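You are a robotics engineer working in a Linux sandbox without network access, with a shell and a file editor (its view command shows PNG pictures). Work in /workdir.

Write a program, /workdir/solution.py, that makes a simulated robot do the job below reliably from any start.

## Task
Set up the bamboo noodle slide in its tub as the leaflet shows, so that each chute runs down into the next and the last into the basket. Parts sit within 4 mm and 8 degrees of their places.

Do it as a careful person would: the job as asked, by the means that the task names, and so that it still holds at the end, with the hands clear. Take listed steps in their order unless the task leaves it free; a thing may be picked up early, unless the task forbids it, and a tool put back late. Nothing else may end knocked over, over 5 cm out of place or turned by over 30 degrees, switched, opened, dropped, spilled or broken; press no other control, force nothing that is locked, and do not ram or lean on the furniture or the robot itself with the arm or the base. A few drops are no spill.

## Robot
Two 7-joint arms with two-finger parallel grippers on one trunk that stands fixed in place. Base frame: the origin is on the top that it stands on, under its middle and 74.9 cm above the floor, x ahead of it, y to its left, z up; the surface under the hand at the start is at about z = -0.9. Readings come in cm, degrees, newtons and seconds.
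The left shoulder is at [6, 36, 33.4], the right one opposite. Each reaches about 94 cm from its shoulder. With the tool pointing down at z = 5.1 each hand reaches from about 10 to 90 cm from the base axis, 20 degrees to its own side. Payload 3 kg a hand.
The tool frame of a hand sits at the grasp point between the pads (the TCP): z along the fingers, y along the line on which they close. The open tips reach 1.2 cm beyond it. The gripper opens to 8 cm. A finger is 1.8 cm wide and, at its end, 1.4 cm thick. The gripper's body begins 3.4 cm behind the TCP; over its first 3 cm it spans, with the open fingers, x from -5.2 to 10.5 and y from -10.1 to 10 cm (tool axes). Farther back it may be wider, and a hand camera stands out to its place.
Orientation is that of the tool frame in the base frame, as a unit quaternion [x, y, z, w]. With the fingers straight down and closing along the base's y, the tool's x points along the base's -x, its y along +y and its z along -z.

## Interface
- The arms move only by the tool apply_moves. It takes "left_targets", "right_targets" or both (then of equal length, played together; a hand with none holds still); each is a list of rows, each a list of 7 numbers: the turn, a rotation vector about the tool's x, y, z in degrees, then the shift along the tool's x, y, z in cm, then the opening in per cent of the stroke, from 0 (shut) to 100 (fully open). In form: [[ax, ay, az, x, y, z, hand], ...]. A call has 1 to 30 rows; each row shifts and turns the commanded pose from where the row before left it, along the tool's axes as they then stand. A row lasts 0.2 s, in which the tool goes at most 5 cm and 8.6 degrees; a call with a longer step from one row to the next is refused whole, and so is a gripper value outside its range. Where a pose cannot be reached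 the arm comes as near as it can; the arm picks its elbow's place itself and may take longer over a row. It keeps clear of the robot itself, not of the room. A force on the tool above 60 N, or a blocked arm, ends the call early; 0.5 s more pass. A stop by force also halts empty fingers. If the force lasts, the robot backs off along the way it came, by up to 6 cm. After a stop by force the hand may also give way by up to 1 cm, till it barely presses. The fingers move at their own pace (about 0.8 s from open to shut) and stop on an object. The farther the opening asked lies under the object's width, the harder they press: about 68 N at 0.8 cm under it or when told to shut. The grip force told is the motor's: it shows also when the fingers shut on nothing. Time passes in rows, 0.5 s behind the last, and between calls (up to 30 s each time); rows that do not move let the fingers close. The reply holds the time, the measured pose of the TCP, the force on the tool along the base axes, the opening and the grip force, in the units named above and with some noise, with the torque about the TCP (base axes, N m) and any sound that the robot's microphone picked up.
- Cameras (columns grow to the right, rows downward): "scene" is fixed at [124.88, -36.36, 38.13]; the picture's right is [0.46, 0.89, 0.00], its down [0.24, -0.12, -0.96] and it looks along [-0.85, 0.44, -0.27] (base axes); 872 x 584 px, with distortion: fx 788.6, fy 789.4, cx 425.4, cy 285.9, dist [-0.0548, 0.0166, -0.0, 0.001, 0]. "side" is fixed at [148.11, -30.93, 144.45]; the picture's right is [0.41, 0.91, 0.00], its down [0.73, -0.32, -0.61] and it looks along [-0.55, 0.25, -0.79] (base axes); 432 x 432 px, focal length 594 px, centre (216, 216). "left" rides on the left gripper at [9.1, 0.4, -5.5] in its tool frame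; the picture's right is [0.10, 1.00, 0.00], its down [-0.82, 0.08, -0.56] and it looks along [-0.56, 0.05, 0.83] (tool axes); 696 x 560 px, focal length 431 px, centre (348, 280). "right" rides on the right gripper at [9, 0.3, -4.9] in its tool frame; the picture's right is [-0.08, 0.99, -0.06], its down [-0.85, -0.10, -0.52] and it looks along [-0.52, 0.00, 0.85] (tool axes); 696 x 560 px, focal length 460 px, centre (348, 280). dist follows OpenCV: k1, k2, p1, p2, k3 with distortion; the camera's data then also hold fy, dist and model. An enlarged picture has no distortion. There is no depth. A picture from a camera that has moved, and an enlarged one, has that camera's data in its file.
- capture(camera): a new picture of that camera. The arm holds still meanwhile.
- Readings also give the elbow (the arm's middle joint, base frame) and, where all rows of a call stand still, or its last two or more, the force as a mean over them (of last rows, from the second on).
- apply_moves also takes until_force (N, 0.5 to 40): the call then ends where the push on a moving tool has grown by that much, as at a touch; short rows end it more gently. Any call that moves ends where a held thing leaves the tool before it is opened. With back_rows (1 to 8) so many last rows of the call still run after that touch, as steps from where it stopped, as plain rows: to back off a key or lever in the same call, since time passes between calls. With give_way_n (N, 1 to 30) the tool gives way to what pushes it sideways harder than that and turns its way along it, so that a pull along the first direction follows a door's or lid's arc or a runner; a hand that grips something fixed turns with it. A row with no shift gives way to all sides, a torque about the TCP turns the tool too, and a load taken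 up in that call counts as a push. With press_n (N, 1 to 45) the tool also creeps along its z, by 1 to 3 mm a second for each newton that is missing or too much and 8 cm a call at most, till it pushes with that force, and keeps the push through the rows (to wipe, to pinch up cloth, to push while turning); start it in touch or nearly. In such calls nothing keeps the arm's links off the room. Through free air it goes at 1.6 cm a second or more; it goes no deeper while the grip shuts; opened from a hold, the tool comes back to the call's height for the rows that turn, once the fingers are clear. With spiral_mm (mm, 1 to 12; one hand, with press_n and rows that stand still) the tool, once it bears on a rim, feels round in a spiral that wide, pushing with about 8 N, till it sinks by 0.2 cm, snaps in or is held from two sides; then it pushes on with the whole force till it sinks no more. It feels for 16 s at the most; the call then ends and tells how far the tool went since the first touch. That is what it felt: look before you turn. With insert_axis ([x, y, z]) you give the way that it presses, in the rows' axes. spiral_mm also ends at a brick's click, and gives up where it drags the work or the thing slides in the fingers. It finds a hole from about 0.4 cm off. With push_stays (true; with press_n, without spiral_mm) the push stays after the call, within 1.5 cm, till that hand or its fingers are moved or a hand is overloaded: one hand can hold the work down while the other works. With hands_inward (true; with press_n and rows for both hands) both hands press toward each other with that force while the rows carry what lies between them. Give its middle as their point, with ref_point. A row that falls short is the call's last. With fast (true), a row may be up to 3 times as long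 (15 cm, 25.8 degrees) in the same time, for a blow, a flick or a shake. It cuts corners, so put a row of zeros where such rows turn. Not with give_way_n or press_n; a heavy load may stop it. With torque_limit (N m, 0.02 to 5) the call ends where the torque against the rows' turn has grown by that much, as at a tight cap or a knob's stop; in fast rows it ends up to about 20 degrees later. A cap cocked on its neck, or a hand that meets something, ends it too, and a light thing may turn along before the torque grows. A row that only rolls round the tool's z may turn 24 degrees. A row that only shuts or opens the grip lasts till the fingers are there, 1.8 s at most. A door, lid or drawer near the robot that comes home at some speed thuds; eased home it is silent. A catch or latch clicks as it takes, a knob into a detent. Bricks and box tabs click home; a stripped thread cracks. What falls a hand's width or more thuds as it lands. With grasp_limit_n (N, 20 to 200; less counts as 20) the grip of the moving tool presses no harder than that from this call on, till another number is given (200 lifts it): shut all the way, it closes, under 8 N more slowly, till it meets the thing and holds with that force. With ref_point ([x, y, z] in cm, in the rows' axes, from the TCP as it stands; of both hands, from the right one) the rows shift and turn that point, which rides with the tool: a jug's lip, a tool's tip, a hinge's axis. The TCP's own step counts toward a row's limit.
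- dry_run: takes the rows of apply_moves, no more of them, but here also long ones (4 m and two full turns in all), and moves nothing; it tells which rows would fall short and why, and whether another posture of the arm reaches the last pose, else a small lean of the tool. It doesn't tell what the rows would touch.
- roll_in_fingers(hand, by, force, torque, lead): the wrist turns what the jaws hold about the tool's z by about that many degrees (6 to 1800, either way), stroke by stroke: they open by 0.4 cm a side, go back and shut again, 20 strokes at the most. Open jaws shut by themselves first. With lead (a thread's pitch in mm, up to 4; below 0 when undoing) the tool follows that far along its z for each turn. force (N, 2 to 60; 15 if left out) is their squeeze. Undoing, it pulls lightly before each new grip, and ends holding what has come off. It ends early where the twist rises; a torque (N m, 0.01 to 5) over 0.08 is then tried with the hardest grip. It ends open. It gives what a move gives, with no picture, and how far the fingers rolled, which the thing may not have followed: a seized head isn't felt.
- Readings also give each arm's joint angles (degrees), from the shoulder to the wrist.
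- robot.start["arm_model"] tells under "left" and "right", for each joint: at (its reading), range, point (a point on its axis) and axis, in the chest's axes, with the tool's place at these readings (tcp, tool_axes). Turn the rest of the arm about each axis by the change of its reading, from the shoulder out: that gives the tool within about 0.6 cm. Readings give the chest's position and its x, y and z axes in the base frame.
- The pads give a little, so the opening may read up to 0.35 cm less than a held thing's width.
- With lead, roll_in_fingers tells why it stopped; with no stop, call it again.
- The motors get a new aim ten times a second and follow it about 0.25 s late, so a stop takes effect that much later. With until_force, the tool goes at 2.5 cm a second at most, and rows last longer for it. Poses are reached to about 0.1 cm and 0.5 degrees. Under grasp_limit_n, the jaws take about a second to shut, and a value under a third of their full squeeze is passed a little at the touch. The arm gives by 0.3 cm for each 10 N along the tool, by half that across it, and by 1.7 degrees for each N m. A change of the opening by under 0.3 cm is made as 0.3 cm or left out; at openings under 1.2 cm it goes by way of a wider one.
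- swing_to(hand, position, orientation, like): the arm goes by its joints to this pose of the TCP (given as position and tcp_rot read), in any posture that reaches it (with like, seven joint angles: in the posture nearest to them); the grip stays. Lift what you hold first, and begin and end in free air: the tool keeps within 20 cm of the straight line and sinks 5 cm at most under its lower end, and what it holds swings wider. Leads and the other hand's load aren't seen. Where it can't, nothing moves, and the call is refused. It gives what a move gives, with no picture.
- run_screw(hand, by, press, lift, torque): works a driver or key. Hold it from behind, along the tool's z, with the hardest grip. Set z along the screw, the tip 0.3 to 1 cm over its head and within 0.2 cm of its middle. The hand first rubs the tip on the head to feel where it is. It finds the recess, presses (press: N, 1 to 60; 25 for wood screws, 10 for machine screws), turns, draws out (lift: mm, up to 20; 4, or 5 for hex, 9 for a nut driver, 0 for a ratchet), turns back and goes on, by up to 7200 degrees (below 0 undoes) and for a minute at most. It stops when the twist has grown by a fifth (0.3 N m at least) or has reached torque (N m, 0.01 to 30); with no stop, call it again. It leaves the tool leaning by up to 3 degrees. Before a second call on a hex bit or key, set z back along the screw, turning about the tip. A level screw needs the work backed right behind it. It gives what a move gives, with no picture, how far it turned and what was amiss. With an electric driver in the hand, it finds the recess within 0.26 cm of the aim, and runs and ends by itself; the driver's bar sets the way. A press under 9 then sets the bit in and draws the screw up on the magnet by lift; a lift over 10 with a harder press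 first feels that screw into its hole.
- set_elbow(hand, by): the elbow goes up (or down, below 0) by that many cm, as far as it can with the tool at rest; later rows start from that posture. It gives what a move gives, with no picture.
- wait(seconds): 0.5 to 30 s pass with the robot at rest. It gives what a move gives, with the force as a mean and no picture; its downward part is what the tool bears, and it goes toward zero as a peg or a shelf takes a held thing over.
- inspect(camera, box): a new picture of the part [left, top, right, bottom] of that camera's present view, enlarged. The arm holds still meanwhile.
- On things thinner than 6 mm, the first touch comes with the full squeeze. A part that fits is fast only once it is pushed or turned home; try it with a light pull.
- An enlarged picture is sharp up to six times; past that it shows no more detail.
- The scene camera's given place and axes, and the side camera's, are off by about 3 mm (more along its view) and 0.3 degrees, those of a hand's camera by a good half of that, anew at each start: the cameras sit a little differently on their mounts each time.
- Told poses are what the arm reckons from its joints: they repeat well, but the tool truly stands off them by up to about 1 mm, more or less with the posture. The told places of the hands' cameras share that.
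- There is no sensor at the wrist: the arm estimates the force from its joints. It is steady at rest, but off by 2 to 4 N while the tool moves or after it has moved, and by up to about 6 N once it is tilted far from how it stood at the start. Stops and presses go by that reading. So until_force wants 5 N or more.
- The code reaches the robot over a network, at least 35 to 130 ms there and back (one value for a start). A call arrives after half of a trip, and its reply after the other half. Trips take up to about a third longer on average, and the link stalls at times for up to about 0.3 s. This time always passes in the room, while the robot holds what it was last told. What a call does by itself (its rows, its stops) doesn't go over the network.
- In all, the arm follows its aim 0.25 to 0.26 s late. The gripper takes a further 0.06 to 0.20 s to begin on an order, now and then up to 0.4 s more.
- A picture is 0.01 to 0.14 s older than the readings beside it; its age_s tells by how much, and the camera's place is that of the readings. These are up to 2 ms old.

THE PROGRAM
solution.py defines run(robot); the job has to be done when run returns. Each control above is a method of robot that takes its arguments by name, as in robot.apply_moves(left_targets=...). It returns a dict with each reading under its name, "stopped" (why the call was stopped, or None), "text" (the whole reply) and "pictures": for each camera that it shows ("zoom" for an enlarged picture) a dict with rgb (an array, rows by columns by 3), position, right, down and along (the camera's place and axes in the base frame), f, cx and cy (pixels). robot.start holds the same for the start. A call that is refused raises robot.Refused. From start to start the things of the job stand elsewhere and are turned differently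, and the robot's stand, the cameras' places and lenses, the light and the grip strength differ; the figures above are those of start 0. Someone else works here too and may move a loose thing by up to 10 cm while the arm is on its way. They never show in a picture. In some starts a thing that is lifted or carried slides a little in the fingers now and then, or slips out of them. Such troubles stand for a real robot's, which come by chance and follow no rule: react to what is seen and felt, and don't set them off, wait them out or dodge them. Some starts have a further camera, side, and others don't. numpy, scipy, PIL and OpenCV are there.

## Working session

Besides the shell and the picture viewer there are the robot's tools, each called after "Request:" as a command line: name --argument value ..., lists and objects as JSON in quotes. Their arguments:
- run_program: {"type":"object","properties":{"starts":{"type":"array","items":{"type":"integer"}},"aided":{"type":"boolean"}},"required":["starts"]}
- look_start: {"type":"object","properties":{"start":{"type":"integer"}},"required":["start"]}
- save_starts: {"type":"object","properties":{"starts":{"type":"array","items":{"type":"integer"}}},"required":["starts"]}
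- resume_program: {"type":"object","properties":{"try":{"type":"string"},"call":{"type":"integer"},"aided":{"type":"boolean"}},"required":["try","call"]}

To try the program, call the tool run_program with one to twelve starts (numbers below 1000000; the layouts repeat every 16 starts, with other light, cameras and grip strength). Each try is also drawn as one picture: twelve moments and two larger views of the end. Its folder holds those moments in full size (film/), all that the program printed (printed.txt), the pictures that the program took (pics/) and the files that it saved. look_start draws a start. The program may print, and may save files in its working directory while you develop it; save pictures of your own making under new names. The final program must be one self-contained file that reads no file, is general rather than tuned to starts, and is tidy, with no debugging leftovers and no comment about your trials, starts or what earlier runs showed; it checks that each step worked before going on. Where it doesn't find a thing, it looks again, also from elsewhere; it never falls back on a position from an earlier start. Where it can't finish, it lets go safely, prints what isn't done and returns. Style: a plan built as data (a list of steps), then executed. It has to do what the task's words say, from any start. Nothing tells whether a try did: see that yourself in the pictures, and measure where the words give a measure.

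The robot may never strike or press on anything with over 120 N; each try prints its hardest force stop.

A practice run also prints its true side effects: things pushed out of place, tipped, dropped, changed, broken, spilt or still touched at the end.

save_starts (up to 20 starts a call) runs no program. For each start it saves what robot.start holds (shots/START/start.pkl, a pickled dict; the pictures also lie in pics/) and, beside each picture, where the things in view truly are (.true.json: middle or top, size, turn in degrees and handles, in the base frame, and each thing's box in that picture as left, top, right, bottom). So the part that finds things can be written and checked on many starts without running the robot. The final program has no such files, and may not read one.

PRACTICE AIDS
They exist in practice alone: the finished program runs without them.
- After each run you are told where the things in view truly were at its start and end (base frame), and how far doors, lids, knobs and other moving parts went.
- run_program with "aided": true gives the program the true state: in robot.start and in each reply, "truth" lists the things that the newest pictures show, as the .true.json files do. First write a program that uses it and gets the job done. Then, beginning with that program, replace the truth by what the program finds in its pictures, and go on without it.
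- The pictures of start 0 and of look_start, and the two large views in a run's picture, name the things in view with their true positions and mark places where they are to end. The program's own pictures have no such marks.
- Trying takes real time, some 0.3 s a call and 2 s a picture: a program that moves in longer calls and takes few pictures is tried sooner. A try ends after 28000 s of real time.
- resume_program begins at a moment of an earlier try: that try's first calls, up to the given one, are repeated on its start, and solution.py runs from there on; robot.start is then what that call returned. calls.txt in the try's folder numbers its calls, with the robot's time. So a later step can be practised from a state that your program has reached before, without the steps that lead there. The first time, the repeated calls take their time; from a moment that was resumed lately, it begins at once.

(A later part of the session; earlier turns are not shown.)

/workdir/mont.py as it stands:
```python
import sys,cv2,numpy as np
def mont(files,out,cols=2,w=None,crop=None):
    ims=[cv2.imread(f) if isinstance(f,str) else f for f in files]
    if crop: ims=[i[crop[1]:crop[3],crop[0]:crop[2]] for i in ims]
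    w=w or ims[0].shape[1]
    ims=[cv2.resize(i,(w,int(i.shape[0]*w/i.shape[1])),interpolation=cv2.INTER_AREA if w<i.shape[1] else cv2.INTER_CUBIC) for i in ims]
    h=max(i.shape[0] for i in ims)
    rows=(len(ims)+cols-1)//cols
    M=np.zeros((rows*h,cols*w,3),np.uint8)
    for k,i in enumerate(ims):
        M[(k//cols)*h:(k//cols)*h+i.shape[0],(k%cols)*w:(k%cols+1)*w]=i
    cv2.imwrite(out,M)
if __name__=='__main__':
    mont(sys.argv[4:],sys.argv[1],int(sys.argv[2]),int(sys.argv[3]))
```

View /workdir/tmp/m.png

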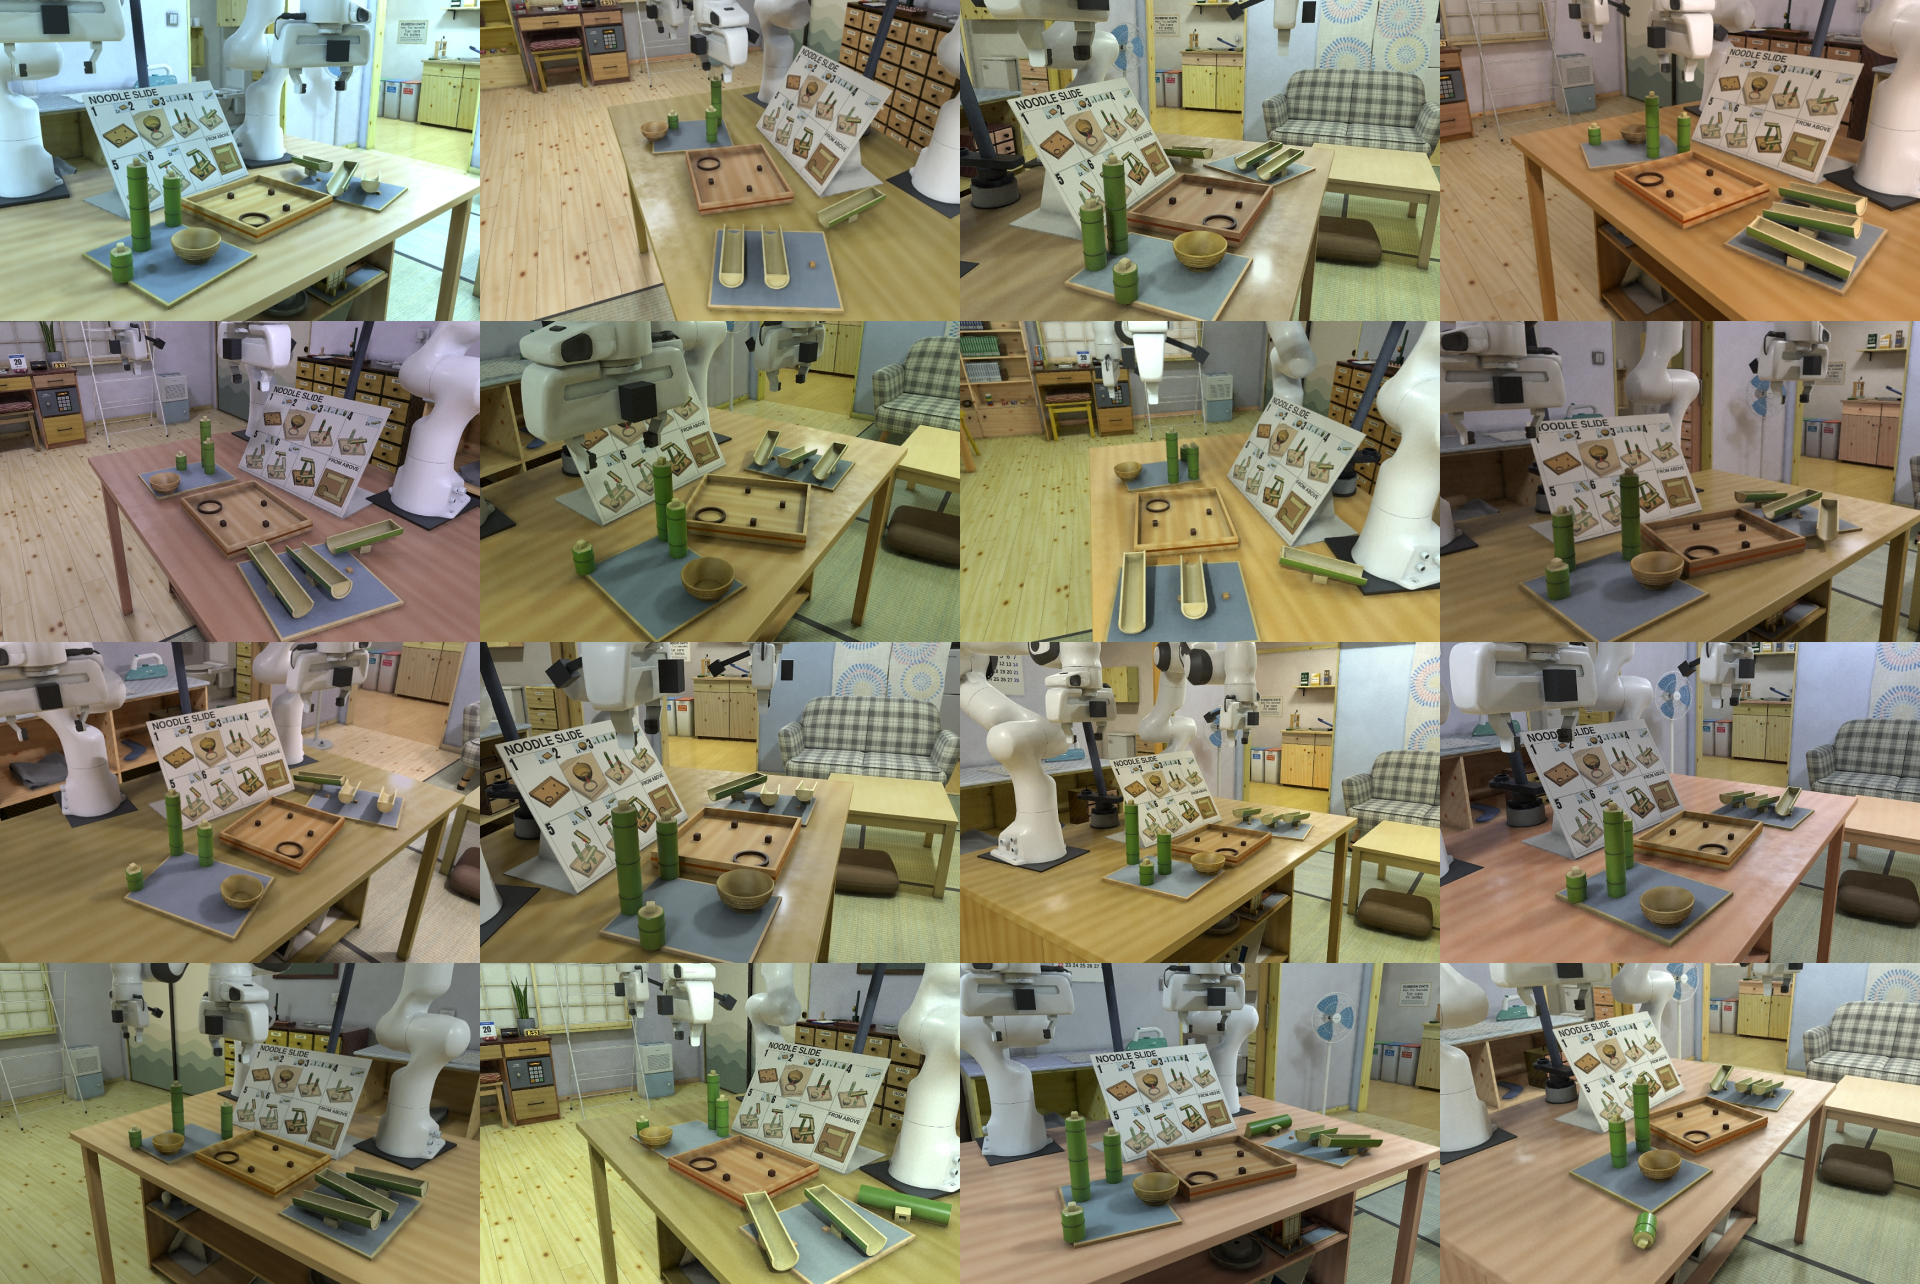

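```bash
cd /workdir; cat > truth.py <<'E'
import json,glob,sys
def truth(i):
    out=[]
    for f in sorted(glob.glob(f'/workdir/shots/{i}/pics/*.true.json')):
        for t in json.load(open(f))['things']:
            if not any(o['name']==t['name'] and o['centre']==t['centre'] for o in out): out.append(t)
    return sorted(out,key=lambda t:t['name'])
if __name__=='__main__':
    for i in sys.argv[1:]:
        print(i)
        for t in truth(i):
            print('   ',t['name'],t['centre'],t['size'],t['yaw'],t['tilt'],t['foot_top_z'],{k:t[k] for k in t if k not in('name','centre','size','yaw','tilt','foot_top_z','box')} or '')
E
python3 truth.py 8 9 10 11 12 13 14 15 | grep -v "post board"
```

```text
8
    bamboo chute [54.9, 34.2, 3.5] [16.4, 4.2, 5.5] 123.0 0 [0.8, 6.3] 
    bamboo chute [45.3, 29.2, 3.5] [16.4, 4.2, 5.5] 124.0 0 [0.8, 6.3] 
    bamboo chute [34.0, 27.4, 3.5] [16.4, 4.2, 5.5] -158.0 0 [0.8, 6.3] 
    catch basket [65.9, -23.0, 2.7] [8.6, 8.6, 3.9] 23.0 0 [0.7, 4.6] 
    chute board [47.6, 29.8, 0.8] [20.2, 26.2, 1.6] 122.0 0 [0.0, 1.6] 
    medium bamboo post [50.4, -22.6, 6.5] [3.4, 3.4, 11.5] 84.0 0 [0.7, 12.2] 
    noodle slide leaflet [22.3, -0.7, 13.3] [42.0, 19.3, 26.5] 95.0 0 [0.0, 26.5] 
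    noodle tub [49.2, 1.2, 1.5] [25.6, 22.8, 3.0] 112.0 0 [0.0, 3.0] 
    short bamboo post [49.8, -39.5, 3.7] [3.4, 3.4, 6.0] 8.0 0 [0.7, 6.7] 
    tall bamboo post [42.7, -26.5, 9.2] [3.4, 3.4, 17.0] -61.0 0 [0.7, 17.7] 
9
    bamboo chute [66.7, 28.8, 3.7] [18.5, 4.7, 6.3] 82.0 0 [0.5, 6.8] 
    bamboo chute [56.5, 24.3, 3.7] [18.5, 4.7, 6.3] 90.0 0 [0.5, 6.8] 
    bamboo chute [46.8, 29.7, 3.7] [18.5, 4.7, 6.3] -138.0 0 [0.5, 6.8] 
    catch basket [54.2, -27.4, 2.7] [9.7, 9.7, 4.4] -115.0 0 [0.5, 4.9] 
    chute board [56.5, 24.5, 0.5] [22.7, 23.8, 1.5] 79.0 0 [-0.2, 1.3] 
    medium bamboo post [38.8, -19.2, 7.1] [3.9, 3.9, 13.0] 135.0 0 [0.5, 13.6] 
    noodle slide leaflet [20.4, -4.5, 13.0] [42.0, 19.3, 26.5] 74.0 0 [-0.2, 26.3] 
    noodle tub [49.2, -2.7, 1.5] [29.1, 25.8, 3.4] 79.0 0 [-0.2, 3.2] 
    short bamboo post [41.6, -39.4, 3.9] [3.9, 3.9, 6.8] -166.0 0 [0.5, 7.3] 
    tall bamboo post [35.6, -31.4, 10.2] [3.9, 3.9, 19.3] -139.0 0 [0.5, 19.8] 
10
    bamboo chute [64.4, 28.7, 3.3] [17.1, 4.4, 5.8] 83.0 0 [0.4, 6.2] 
    bamboo chute [57.3, 22.8, 3.3] [17.1, 4.4, 5.8] 93.0 0 [0.4, 6.2] 
    bamboo chute [46.0, 27.1, 3.3] [17.1, 4.4, 5.8] 86.0 0 [0.4, 6.2] 
    catch basket [55.8, -26.7, 2.4] [8.9, 8.9, 4.0] 95.0 0 [0.4, 4.4] 
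    chute board [57.3, 22.9, 0.4] [20.1, 26.2, 1.7] 93.0 0 [-0.5, 1.2] 
    medium bamboo post [45.9, -31.9, 6.4] [3.6, 3.6, 12.0] -156.0 0 [0.4, 12.4] 
    noodle slide leaflet [23.3, 6.2, 12.8] [42.0, 19.3, 26.5] 80.0 0 [-0.5, 26.1] 
    noodle tub [49.1, -4.2, 1.1] [26.8, 23.8, 3.2] 87.0 0 [-0.5, 2.7] 
    short bamboo post [45.7, -39.6, 3.5] [3.6, 3.6, 6.3] 167.0 0 [0.4, 6.6] 
    tall bamboo post [34.3, -29.6, 9.3] [3.6, 3.6, 17.8] 10.0 0 [0.4, 18.2] 
11
    bamboo chute [62.3, 40.1, 3.5] [16.3, 4.2, 5.5] -88.0 0 [0.7, 6.3] 
    bamboo chute [55.8, 36.2, 3.5] [16.3, 4.2, 5.5] 85.0 0 [0.7, 6.3] 
    bamboo chute [47.9, 37.0, 3.5] [16.3, 4.2, 5.5] 85.0 0 [0.7, 6.3] 
    catch basket [59.8, -27.2, 2.7] [8.5, 8.5, 3.8] 55.0 0 [0.8, 4.7] 
    chute board [55.8, 36.3, 0.7] [20.0, 24.3, 1.5] 85.0 0 [0.0, 1.5] 
    medium bamboo post [42.5, -13.7, 6.5] [3.4, 3.4, 11.4] 149.0 0 [0.8, 12.2] 
    noodle slide leaflet [23.4, 7.3, 13.2] [42.0, 19.3, 26.5] 83.0 0 [0.0, 26.5] 
    noodle tub [49.5, 8.1, 1.5] [25.5, 22.7, 3.0] 91.0 0 [0.0, 3.0] 
    short bamboo post [42.7, -28.4, 3.8] [3.4, 3.4, 5.9] -129.0 0 [0.8, 6.8] 
    tall bamboo post [47.7, -23.9, 9.3] [3.4, 3.4, 16.9] -39.0 0 [0.8, 17.7] 
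12
    bamboo chute [52.2, 48.2, 3.0] [17.6, 4.5, 6.0] -81.0 0 [0.0, 6.0] 
    bamboo chute [43.8, 46.6, 3.0] [17.6, 4.5, 6.0] 100.0 0 [0.0, 6.0] 
    bamboo chute [33.9, 48.0, 3.0] [17.6, 4.5, 6.0] -82.0 0 [0.0, 6.0] 
    catch basket [62.2, -3.1, 2.2] [9.2, 9.2, 4.2] 125.0 0 [0.1, 4.2] 
    chute board [43.8, 46.7, 0.0] [21.2, 26.0, 1.5] 99.0 0 [-0.7, 0.8] 
    medium bamboo post [42.9, -1.0, 6.3] [3.7, 3.7, 12.4] -4.0 0 [0.1, 12.5] 
    noodle tub [44.9, 18.0, 0.9] [27.6, 24.6, 3.3] 99.0 0 [-0.7, 2.5] 
    short bamboo post [68.1, -12.9, 3.3] [3.7, 3.7, 6.4] 144.0 0 [0.1, 6.5] 
    tall bamboo post [54.4, -10.9, 9.2] [3.7, 3.7, 18.3] 66.0 0 [0.1, 18.4] 
13
    bamboo chute [52.5, 44.5, 3.0] [17.4, 4.5, 5.9] 79.0 0 [0.0, 5.9] 
    bamboo chute [38.9, 47.5, 3.0] [17.4, 4.5, 5.9] 92.0 0 [0.0, 5.9] 
    bamboo chute [23.1, 47.0, 1.2] [17.4, 4.5, 5.9] 133.0 76 [-2.0, 4.3] 
    catch basket [57.5, -8.5, 2.0] [9.1, 9.1, 4.1] -23.0 0 [0.0, 4.1] 
    medium bamboo post [37.6, -8.5, 6.1] [3.6, 3.6, 12.3] 150.0 0 [0.0, 12.2] 
    noodle tub [43.0, 15.5, 0.8] [27.3, 24.3, 3.2] 108.0 0 [-0.8, 2.5] 
    short bamboo post [59.2, -16.7, 3.2] [3.6, 3.6, 6.4] -86.0 0 [0.0, 6.4] 
    tall bamboo post [37.7, -15.1, 9.0] [3.6, 3.6, 18.1] 84.0 0 [0.0, 18.1] 
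14
    bamboo chute [63.4, 35.3, 3.7] [18.0, 4.6, 6.1] 78.0 0 [0.6, 6.7] 
    bamboo chute [53.6, 33.6, 3.7] [18.0, 4.6, 6.1] 104.0 0 [0.6, 6.7] 
    bamboo chute [36.8, 31.8, 1.8] [18.0, 4.6, 6.1] 99.0 76 [-1.5, 5.1] 
    catch basket [57.5, -20.1, 2.7] [9.4, 9.4, 4.3] 34.0 0 [0.6, 4.9] 
    medium bamboo post [43.5, -23.3, 6.9] [3.8, 3.8, 12.7] -100.0 0 [0.6, 13.3] 
    noodle slide leaflet [21.6, 3.4, 13.1] [42.0, 19.3, 26.5] 98.0 0 [-0.2, 26.3] 
    noodle tub [50.3, 1.4, 1.5] [28.2, 25.1, 3.3] 83.0 0 [-0.2, 3.2] 
    short bamboo post [61.4, -38.5, 3.9] [3.8, 3.8, 6.6] 71.0 0 [0.6, 7.2] 
    tall bamboo post [48.0, -32.5, 10.0] [3.8, 3.8, 18.7] 159.0 0 [0.6, 19.3] 
15
    bamboo chute [55.1, 40.9, 3.4] [17.3, 4.4, 5.8] 94.0 0 [0.5, 6.3] 
    bamboo chute [48.7, 39.8, 3.4] [17.3, 4.4, 5.8] 99.0 0 [0.5, 6.3] 
    bamboo chute [37.1, 41.3, 3.4] [17.3, 4.4, 5.8] -72.0 0 [0.5, 6.3] 
    catch basket [59.5, -19.6, 2.6] [9.0, 9.0, 4.1] -18.0 0 [0.6, 4.6] 
    chute board [48.7, 39.9, 0.5] [22.3, 25.5, 1.5] 99.0 0 [-0.3, 1.2] 
    medium bamboo post [49.1, -21.3, 6.6] [3.6, 3.6, 12.1] -84.0 0 [0.6, 12.7] 
    noodle tub [51.0, 8.3, 1.3] [27.1, 24.1, 3.2] 78.0 0 [-0.3, 2.9] 
    short bamboo post [70.0, -36.1, 1.5] [3.6, 3.6, 6.3] 35.0 90 [-0.9, 3.9] 
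    tall bamboo post [48.1, -12.4, 9.5] [3.6, 3.6, 18.0] -174.0 0 [0.6, 18.5] 
```

Request:
look_start --start 13

```text
t: 0.0
left_position: [56.33, 15.72, 32.59]
left_tcp_rot: [-0.001, 1.0, -0.001, 0.0]
left_ft_force: [0.0, 0.0, 0.0]
left_ft_torque: [0.0, 0.0, 0.0]
left_gripper_width: 8.01
left_gripper_force: 0.0
left_joint angles: [17.4, -0.4, 4.5, 120.0, 0.1, 60.4, 22.0]
left_elbow: [13.41, 33.01, 65.1]
right_position: [56.47, -27.75, 34.45]
right_tcp_rot: [-0.001, 1.0, 0.0, 0.0]
right_ft_force: [0.0, 0.0, 0.0]
right_ft_torque: [0.0, 0.0, 0.0]
right_gripper_width: 8.01
right_gripper_force: 0.1
right_joint angles: [4.8, -6.7, 4.3, 124.5, 0.6, 62.2, 8.8]
right_elbow: [10.4, -34.99, 65.7]
chest position: [0.01, 0.01, 33.41]
chest axes: [[1.0, 0.0003, 0.0], [-0.0003, 1.0, 0.0], [0.0, 0.0, 1.0]]
pictures: runs/002_start13/pics/000_scene.png, runs/002_start13/pics/000_right.png, runs/002_start13/pics/000_left.png, runs/002_start13/pics/000_side.png
```

View /workdir/runs/002_start13/pics/000_scene.png

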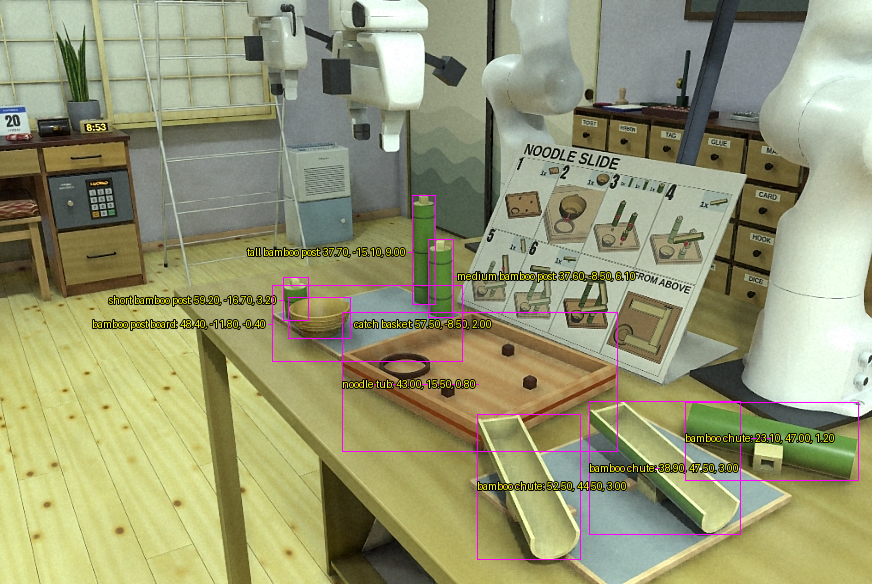

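Request:
save_starts --starts '[16,17,18,19,20,21,22,23,24,25,26,27,28,29,30,31,45,46,47,37]'

```text
shots/16: start.pkl, pics/000_scene.true.json, pics/000_right.true.json, pics/000_left.true.json, pics/000_side.true.json
shots/17: start.pkl, pics/000_scene.true.json, pics/000_right.true.json, pics/000_left.true.json, pics/000_side.true.json
shots/18: start.pkl, pics/000_scene.true.json, pics/000_right.true.json, pics/000_left.true.json, pics/000_side.true.json
shots/19: start.pkl, pics/000_scene.true.json, pics/000_right.true.json, pics/000_left.true.json, pics/000_side.true.json
shots/20: start.pkl, pics/000_scene.true.json, pics/000_right.true.json, pics/000_left.true.json, pics/000_side.true.json
shots/21: start.pkl, pics/000_scene.true.json, pics/000_right.true.json, pics/000_left.true.json, pics/000_side.true.json
shots/22: start.pkl, pics/000_scene.true.json, pics/000_right.true.json, pics/000_left.true.json, pics/000_side.true.json
shots/23: start.pkl, pics/000_scene.true.json, pics/000_right.true.json, pics/000_left.true.json, pics/000_side.true.json
shots/24: start.pkl, pics/000_scene.true.json, pics/000_right.true.json, pics/000_left.true.json, pics/000_side.true.json
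shots/25: start.pkl, pics/000_scene.true.json, pics/000_right.true.json, pics/000_left.true.json, pics/000_side.true.json
shots/26: start.pkl, pics/000_scene.true.json, pics/000_right.true.json, pics/000_left.true.json, pics/000_side.true.json
shots/27: start.pkl, pics/000_scene.true.json, pics/000_right.true.json, pics/000_left.true.json, pics/000_side.true.json
shots/28: start.pkl, pics/000_scene.true.json, pics/000_right.true.json, pics/000_left.true.json, pics/000_side.true.json
shots/29: start.pkl, pics/000_scene.true.json, pics/000_right.true.json, pics/000_left.true.json, pics/000_side.true.json
shots/30: start.pkl, pics/000_scene.true.json, pics/000_right.true.json, pics/000_left.true.json, pics/000_side.true.json
shots/31: start.pkl, pics/000_scene.true.json, pics/000_right.true.json, pics/000_left.true.json, pics/000_side.true.json
shots/45: start.pkl, pics/000_scene.true.json, pics/000_right.true.json, pics/000_left.true.json, pics/000_side.true.json
shots/46: start.pkl, pics/000_scene.true.json, pics/000_right.true.json, pics/000_left.true.json, pics/000_side.true.json
shots/47: start.pkl, pics/000_scene.true.json, pics/000_right.true.json, pics/000_left.true.json, pics/000_side.true.json
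shots/37: start.pkl, pics/000_scene.true.json, pics/000_right.true.json, pics/000_left.true.json, pics/000_side.true.json
```

```bash
cd /workdir; python3 truth.py 16 21 37 29 45 30 31 47 | grep -v " board"; python3 mont.py tmp/m.png 4 480 $(for i in $(seq 16 31); do echo shots/$i/pics/000_scene.png; done)
```

```text
16
    bamboo chute [49.3, 42.2, 2.7] [16.9, 4.3, 5.7] 134.0 0 [-0.2, 5.6] 
    bamboo chute [44.2, 37.5, 2.7] [16.9, 4.3, 5.7] -55.0 0 [-0.2, 5.6] 
    bamboo chute [30.1, 37.9, 2.7] [16.9, 4.3, 5.7] 171.0 0 [-0.2, 5.6] 
    catch basket [60.2, -10.0, 1.8] [8.9, 8.9, 4.0] 65.0 0 [-0.2, 3.8] 
    medium bamboo post [44.4, -8.7, 5.8] [3.5, 3.5, 11.9] -104.0 0 [-0.2, 11.7] 
    noodle slide leaflet [20.2, -0.5, 12.3] [42.0, 19.3, 26.5] 112.0 0 [-0.9, 25.6] 
    noodle tub [44.0, 12.1, 0.6] [26.6, 23.6, 3.1] 108.0 0 [-0.9, 2.2] 
    short bamboo post [60.7, -23.4, 2.9] [3.5, 3.5, 6.2] 82.0 0 [-0.2, 6.0] 
    tall bamboo post [52.0, -17.7, 8.6] [3.5, 3.5, 17.6] -9.0 0 [-0.2, 17.5] 
21
    bamboo chute [52.6, 42.7, 2.9] [16.9, 4.3, 5.7] -79.0 0 [0.1, 5.8] 
    bamboo chute [44.6, 39.0, 2.9] [16.9, 4.3, 5.7] 97.0 0 [0.1, 5.8] 
    bamboo chute [34.3, 39.4, 2.9] [16.9, 4.3, 5.7] -66.0 0 [0.1, 5.8] 
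    catch basket [61.6, -14.2, 2.1] [8.8, 8.8, 4.0] 157.0 0 [0.1, 4.1] 
    medium bamboo post [50.0, -10.1, 6.0] [3.5, 3.5, 11.9] 60.0 0 [0.1, 11.9] 
    noodle tub [49.3, 12.1, 0.9] [26.4, 23.5, 3.1] 29.0 0 [-0.7, 2.5] 
    short bamboo post [41.2, -24.7, 3.2] [3.5, 3.5, 6.2] 100.0 0 [0.1, 6.3] 
    tall bamboo post [44.1, -7.9, 8.9] [3.5, 3.5, 17.5] 107.0 0 [0.1, 17.6] 
37
    bamboo chute [52.6, 42.7, 2.9] [16.9, 4.3, 5.7] -79.0 0 [0.1, 5.8] 
    bamboo chute [44.6, 39.0, 2.9] [16.9, 4.3, 5.7] 97.0 0 [0.1, 5.8] 
    bamboo chute [34.3, 39.4, 2.9] [16.9, 4.3, 5.7] -66.0 0 [0.1, 5.8] 
    catch basket [61.6, -14.2, 2.1] [8.8, 8.8, 4.0] 157.0 0 [0.1, 4.1] 
    medium bamboo post [50.0, -10.1, 6.0] [3.5, 3.5, 11.9] 60.0 0 [0.1, 11.9] 
    noodle tub [49.3, 12.1, 0.9] [26.4, 23.5, 3.1] 29.0 0 [-0.7, 2.5] 
    short bamboo post [41.2, -24.7, 3.2] [3.5, 3.5, 6.2] 100.0 0 [0.1, 6.3] 
    tall bamboo post [44.1, -7.9, 8.9] [3.5, 3.5, 17.5] 107.0 0 [0.1, 17.6] 
29
    bamboo chute [52.5, 44.5, 3.0] [17.4, 4.5, 5.9] 79.0 0 [0.0, 5.9] 
    bamboo chute [38.9, 47.5, 3.0] [17.4, 4.5, 5.9] 92.0 0 [0.0, 5.9] 
    bamboo chute [23.9, 46.7, 1.4] [17.4, 4.5, 5.9] 137.0 69 [-1.8, 4.6] 
    catch basket [57.5, -8.5, 2.0] [9.1, 9.1, 4.1] -23.0 0 [0.0, 4.1] 
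    medium bamboo post [37.6, -8.5, 6.1] [3.6, 3.6, 12.3] 150.0 0 [0.0, 12.2] 
    noodle tub [43.0, 15.5, 0.8] [27.3, 24.3, 3.2] 108.0 0 [-0.8, 2.5] 
    short bamboo post [59.2, -16.7, 3.2] [3.6, 3.6, 6.4] -86.0 0 [0.0, 6.4] 
    tall bamboo post [37.7, -15.1, 9.0] [3.6, 3.6, 18.1] 84.0 0 [0.0, 18.1] 
45
    bamboo chute [52.6, 44.5, 3.0] [17.4, 4.5, 5.9] 79.0 0 [0.0, 5.9] 
    bamboo chute [39.0, 47.5, 3.0] [17.4, 4.5, 5.9] 93.0 0 [0.0, 5.9] 
    bamboo chute [24.0, 47.7, 1.4] [17.4, 4.5, 5.9] 136.0 69 [-1.8, 4.6] 
    catch basket [57.5, -8.5, 2.0] [9.1, 9.1, 4.1] -23.0 0 [0.0, 4.1] 
    medium bamboo post [37.6, -8.5, 6.1] [3.6, 3.6, 12.3] 150.0 0 [0.0, 12.2] 
    noodle slide leaflet [17.8, 4.5, 12.5] [42.0, 19.3, 26.5] 105.0 0 [-0.8, 25.7] 
    noodle tub [43.0, 15.4, 0.8] [27.3, 24.3, 3.2] 108.0 0 [-0.8, 2.5] 
    short bamboo post [59.2, -16.8, 3.2] [3.6, 3.6, 6.4] -86.0 0 [0.0, 6.4] 
    tall bamboo post [37.7, -15.1, 9.0] [3.6, 3.6, 18.1] 84.0 0 [0.0, 18.1] 
30
    bamboo chute [63.4, 35.3, 3.7] [18.0, 4.6, 6.1] 78.0 0 [0.6, 6.7] 
    bamboo chute [53.6, 33.6, 3.7] [18.0, 4.6, 6.1] 104.0 0 [0.6, 6.7] 
    bamboo chute [36.7, 31.8, 1.8] [18.0, 4.6, 6.1] 101.0 76 [-1.5, 5.1] 
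    catch basket [57.5, -20.1, 2.7] [9.4, 9.4, 4.3] 34.0 0 [0.6, 4.9] 
    medium bamboo post [43.5, -23.3, 6.9] [3.8, 3.8, 12.7] -100.0 0 [0.6, 13.3] 
    noodle slide leaflet [21.6, 3.4, 13.1] [42.0, 19.3, 26.5] 98.0 0 [-0.2, 26.3] 
    noodle tub [50.3, 1.4, 1.5] [28.2, 25.1, 3.3] 83.0 0 [-0.2, 3.2] 
    short bamboo post [61.4, -38.5, 3.9] [3.8, 3.8, 6.6] 71.0 0 [0.6, 7.2] 
    tall bamboo post [48.0, -32.5, 10.0] [3.8, 3.8, 18.7] 159.0 0 [0.6, 19.3] 
31
    bamboo chute [55.1, 40.9, 3.4] [17.3, 4.4, 5.8] 94.0 0 [0.5, 6.3] 
    bamboo chute [48.7, 39.8, 3.4] [17.3, 4.4, 5.8] 99.0 0 [0.5, 6.3] 
    bamboo chute [37.1, 41.3, 3.4] [17.3, 4.4, 5.8] -72.0 0 [0.5, 6.3] 
    catch basket [59.5, -19.6, 2.6] [9.0, 9.0, 4.1] -18.0 0 [0.6, 4.6] 
    medium bamboo post [49.1, -21.3, 6.6] [3.6, 3.6, 12.1] -84.0 0 [0.6, 12.7] 
    noodle slide leaflet [21.0, 8.8, 13.0] [42.0, 19.3, 26.5] 96.0 0 [-0.3, 26.3] 
    noodle tub [51.0, 8.3, 1.3] [27.1, 24.1, 3.2] 78.0 0 [-0.3, 2.9] 
    short bamboo post [68.0, -36.0, 1.5] [3.6, 3.6, 6.3] -145.0 90 [-0.9, 4.0] 
    tall bamboo post [48.1, -12.4, 9.5] [3.6, 3.6, 18.0] -174.0 0 [0.6, 18.5] 
47
    bamboo chute [55.1, 40.9, 3.4] [17.3, 4.4, 5.8] 94.0 0 [0.5, 6.3] 
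    bamboo chute [48.7, 39.8, 3.4] [17.3, 4.4, 5.8] 99.0 0 [0.5, 6.3] 
    bamboo chute [37.1, 41.3, 3.4] [17.3, 4.4, 5.8] -72.0 0 [0.5, 6.3] 
    catch basket [59.5, -19.6, 2.6] [9.0, 9.0, 4.1] -18.0 0 [0.6, 4.6] 
    medium bamboo post [49.1, -21.3, 6.6] [3.6, 3.6, 12.1] -84.0 0 [0.6, 12.7] 
    noodle tub [51.0, 8.3, 1.3] [27.1, 24.1, 3.2] 78.0 0 [-0.3, 2.9] 
    short bamboo post [69.2, -34.8, 1.5] [3.6, 3.6, 6.3] 36.0 90 [-0.9, 3.9] 
    tall bamboo post [48.1, -12.4, 9.5] [3.6, 3.6, 18.0] -174.0 0 [0.6, 18.5] 
```

View /workdir/tmp/m.png

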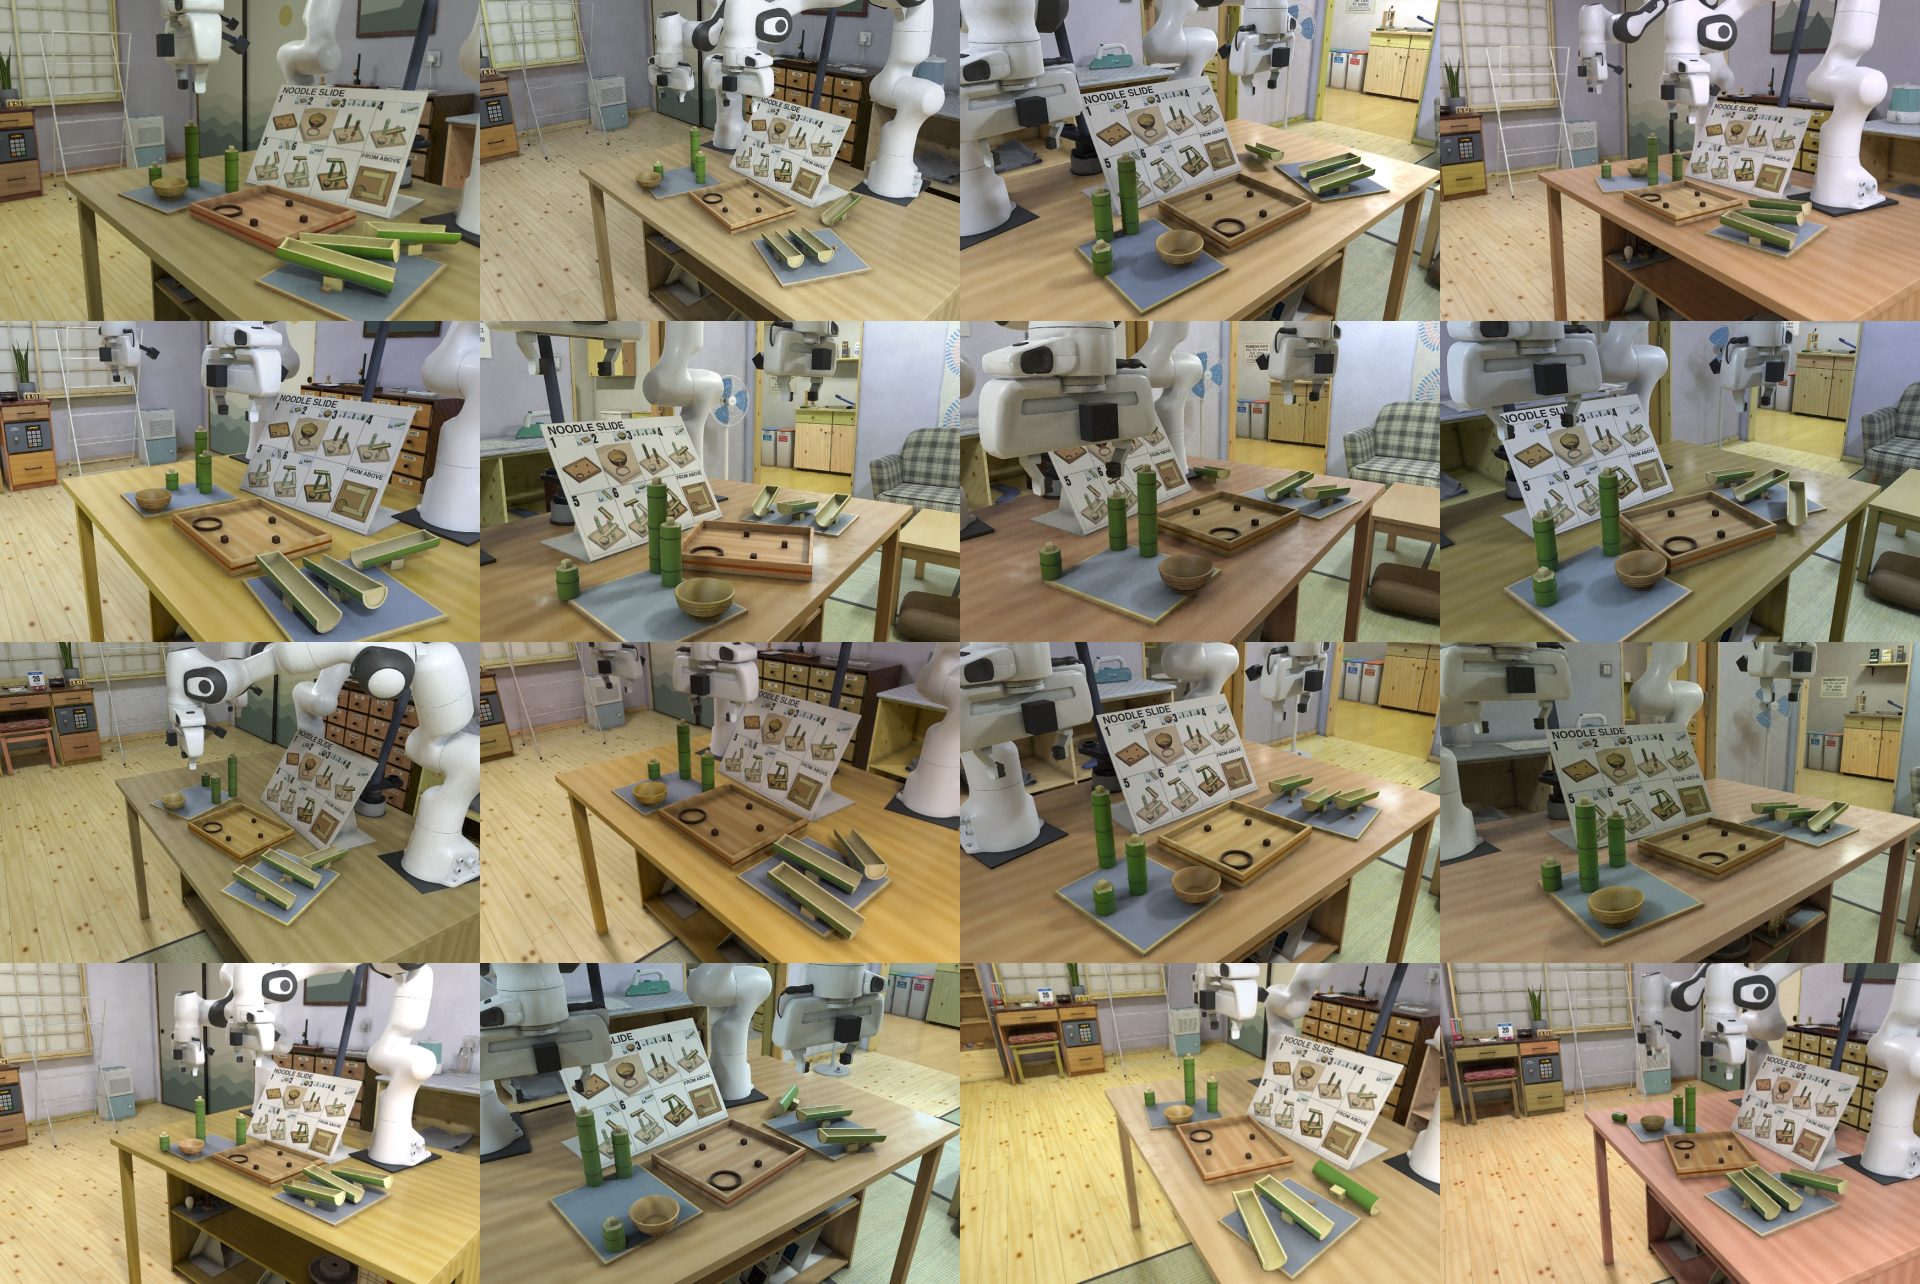

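```bash
cd /workdir; python3 - <<'E'
import json
for s in (16,3):
  for t in json.load(open(f'shots/{s}/pics/000_scene.true.json'))['things']: print(s,t['name'],t['box'])
E
cat > solution.py <<'E'
def run(robot):
    boxes=[[480,170,610,290],[600,175,730,295],[450,250,590,370],[560,260,700,390],[480,420,760,560],[230,200,460,390],[340,320,660,470]]
    for b in boxes:
        r=robot.inspect(camera="scene",box=b)
        print(r['text'][-300:], {k:(v if k!='rgb' else v.shape) for k,v in r['pictures']['zoom'].items()})
    print(dir(robot))
E
```

```text
16 noodle tub [344, 335, 647, 464]
16 catch basket [275, 323, 342, 365]
16 short bamboo post [269, 294, 295, 338]
16 bamboo chute [502, 430, 720, 536]
16 medium bamboo post [407, 265, 434, 352]
16 bamboo chute [543, 422, 727, 478]
16 tall bamboo post [335, 218, 363, 341]
16 bamboo chute [660, 403, 839, 466]
16 bamboo post board [214, 323, 439, 393]
16 chute board [462, 424, 812, 615]
16 noodle slide leaflet [446, 154, 779, 401]
3 noodle tub [316, 273, 598, 417]
3 catch basket [327, 226, 374, 263]
3 short bamboo post [268, 223, 293, 265]
3 bamboo chute [556, 392, 757, 511]
3 medium bamboo post [430, 203, 455, 280]
3 bamboo chute [585, 367, 768, 435]
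3 tall bamboo post [372, 166, 399, 289]
3 bamboo chute [614, 330, 777, 392]
3 bamboo post board [253, 245, 430, 311]
3 chute board [515, 359, 813, 540]
3 noodle slide leaflet [457, 84, 770, 337]
```

Request:
run_program --starts '[16]'

```text
start 16: the program ran to its end; ended at 1 s after 7 calls; force stops 0; side effects: none; picture: runs/004_start16/film.png
truly, at the start (base frame, cm): noodle tub middle [44.0, 12.1, 0.6], turned 108.0 degrees; catch basket middle [60.2, -10.0, 1.8], turned 65.0 degrees; short bamboo post middle [60.7, -23.4, 2.9], turned 82.0 degrees; bamboo chute middle [49.3, 42.2, 2.7], turned 134.0 degrees; medium bamboo post middle [44.4, -8.7, 5.8], turned -104.0 degrees; bamboo chute middle [44.2, 37.5, 2.7], turned -55.0 degrees; tall bamboo post middle [52.0, -17.7, 8.6], turned -9.0 degrees; bamboo chute middle [30.1, 37.9, 2.7], turned 171.0 degrees; bamboo post board middle [56.4, -13.9, -0.5], turned 111.0 degrees; chute board middle [43.5, 39.8, -0.2], turned 114.0 degrees; noodle slide leaflet middle [20.2, -0.5, 12.3], turned 112.0 degrees
truly, at the end (base frame, cm): noodle tub middle [44.0, 12.1, 0.6], turned 108.0 degrees; catch basket middle [60.2, -10.0, 1.8], turned 65.0 degrees; short bamboo post middle [60.7, -23.4, 2.9], turned 82.0 degrees; bamboo chute middle [49.3, 42.2, 2.7], turned 134.0 degrees; medium bamboo post middle [44.4, -8.7, 5.8], turned -104.0 degrees; bamboo chute middle [44.2, 37.5, 2.7], turned -55.0 degrees; tall bamboo post middle [52.0, -17.7, 8.6], turned -9.0 degrees; bamboo chute middle [30.1, 37.9, 2.7], turned 171.0 degrees; bamboo post board middle [56.4, -13.9, -0.5], turned 111.0 degrees; chute board middle [43.5, 39.8, -0.2], turned 114.0 degrees; noodle slide leaflet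 middle [20.2, -0.5, 12.3], turned 112.0 degrees
 'right': array([-0.9186,  0.3951,  0.    ]), 'down': array([ 0.0944,  0.2195, -0.971 ]), 'along': array([-0.3837, -0.892 , -0.2389]), 'f': 3878.7, 'cx': -125.0, 'cy': 663.0, 'age_s': 0.029, 'rgb': (583, 872, 3)}
4.86 times; it has an f, cx and cy of its own {'position': array([85.88, 90.55, 32.53]), 'right': array([-0.9186,  0.3951,  0.    ]), 'down': array([ 0.0944,  0.2195, -0.971 ]), 'along': array([-0.3837, -0.892 , -0.2389]), 'f': 3870.5, 'cx': -708.9, 'cy': 638.4, 'age_s': 0.036, 'rgb': (583, 872, 3)}
4.87 times; it has an f, cx and cy of its own {'position': array([85.88, 90.55, 32.53]), 'right': array([-0.9186,  0.3951,  0.    ]), 'down': array([ 0.0944,  0.2195, -0.971 ]), 'along': array([-0.3837, -0.892 , -0.2389]), 'f': 3881.4, 'cx': -3.2, 'cy': 274.0, 'age_s': 0.042, 'rgb': (583, 872, 3)}
4.49 times; it has an f, cx and cy of its own {'position': array([85.88, 90.55, 32.53]), 'right': array([-0.9186,  0.3951,  0.    ]), 'down': array([ 0.0944,  0.2195, -0.971 ]), 'along': array([-0.3837, -0.892 , -0.2389]), 'f': 3578.4, 'cx': -464.4, 'cy': 208.2, 'age_s': 0.015, 'rgb': (583, 872, 3)}
3.10 times; it has an f, cx and cy of its own {'position': array([85.88, 90.55, 32.53]), 'right': array([-0.9186,  0.3951,  0.    ]), 'down': array([ 0.0944,  0.2195, -0.971 ]), 'along': array([-0.3837, -0.892 , -0.2389]), 'f': 2466.0, 'cx': -154.9, 'cy': -276.9, 'age_s': 0.045, 'rgb': (583, 872, 3)}
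3.08 times; it has an f, cx and cy of its own {'position': array([85.88, 90.55, 32.53]), 'right': array([-0.9186,  0.3951,  0.    ]), 'down': array([ 0.0944,  0.2195, -0.971 ]), 'along': array([-0.3837, -0.892 , -0.2389]), 'f': 2451.0, 'cx': 697.6, 'cy': 326.7, 'age_s': 0.018, 'rgb': (583, 872, 3)}
2.72 times; it has an f, cx and cy of its own {'position': array([85.88, 90.55, 32.53]), 'right': array([-0.9186,  0.3951,  0.    ]), 'down': array([ 0.0944,  0.2195, -0.971 ]), 'along': array([-0.3837, -0.892 , -0.2389]), 'f': 2167.0, 'cx': 244.8, 'cy': 50.9, 'age_s': 0.014, 'rgb': (583, 872, 3)}
['Refused', '__class__', '__copy__', '__deepcopy__', '__delattr__', '__dict__', '__dir__', '__doc__', '__eq__', '__firstlineno__', '__format__', '__ge__', '__getattr__', '__getattribute__', '__getstate__', '__gt__', '__hash__', '__init__', '__init_subclass__', '__le__', '__lt__', '__module__', '__ne__', '__new__', '__reduce__', '__reduce_ex__', '__repr__', '__setattr__', '__sizeof__', '__static_attributes__', '__str__', '__subclasshook__', '__weakref__', '_answer', '_n', 'start']
```

```bash
cd /workdir; ls -R runs/004_start16 | head -60; cat runs/004_start16/calls.txt; python3 mont.py tmp/m.png 2 872 $(ls runs/004_start16/pics/*zoom*.png | head -4);  python3 mont.py tmp/m2.png 2 872 $(ls runs/004_start16/pics/*zoom*.png | tail -3)
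```

```text
runs/004_start16:
calls.txt
film
film.png
pics
printed.txt
solution.py

runs/004_start16/film:
00_0s.png
01_0s.png
02_0s.png
03_0s.png
04_0s.png
05_0s.png
06_1s.png
07_1s.png
08_1s.png
09_1s.png
10_1s.png
11_1s.png

runs/004_start16/pics:
000_left.json
000_left.png
000_right.json
000_right.png
000_scene.json
000_scene.png
000_side.json
000_side.png
001_zoom.json
001_zoom.png
002_zoom.json
002_zoom.png
003_zoom.json
003_zoom.png
004_zoom.json
004_zoom.png
005_zoom.json
005_zoom.png
006_zoom.json
006_zoom.png
007_zoom.json
007_zoom.png
1 0.1 s inspect
2 0.3 s inspect
3 0.4 s inspect
4 0.5 s inspect
5 0.7 s inspect
6 0.8 s inspect
7 0.9 s inspect
```

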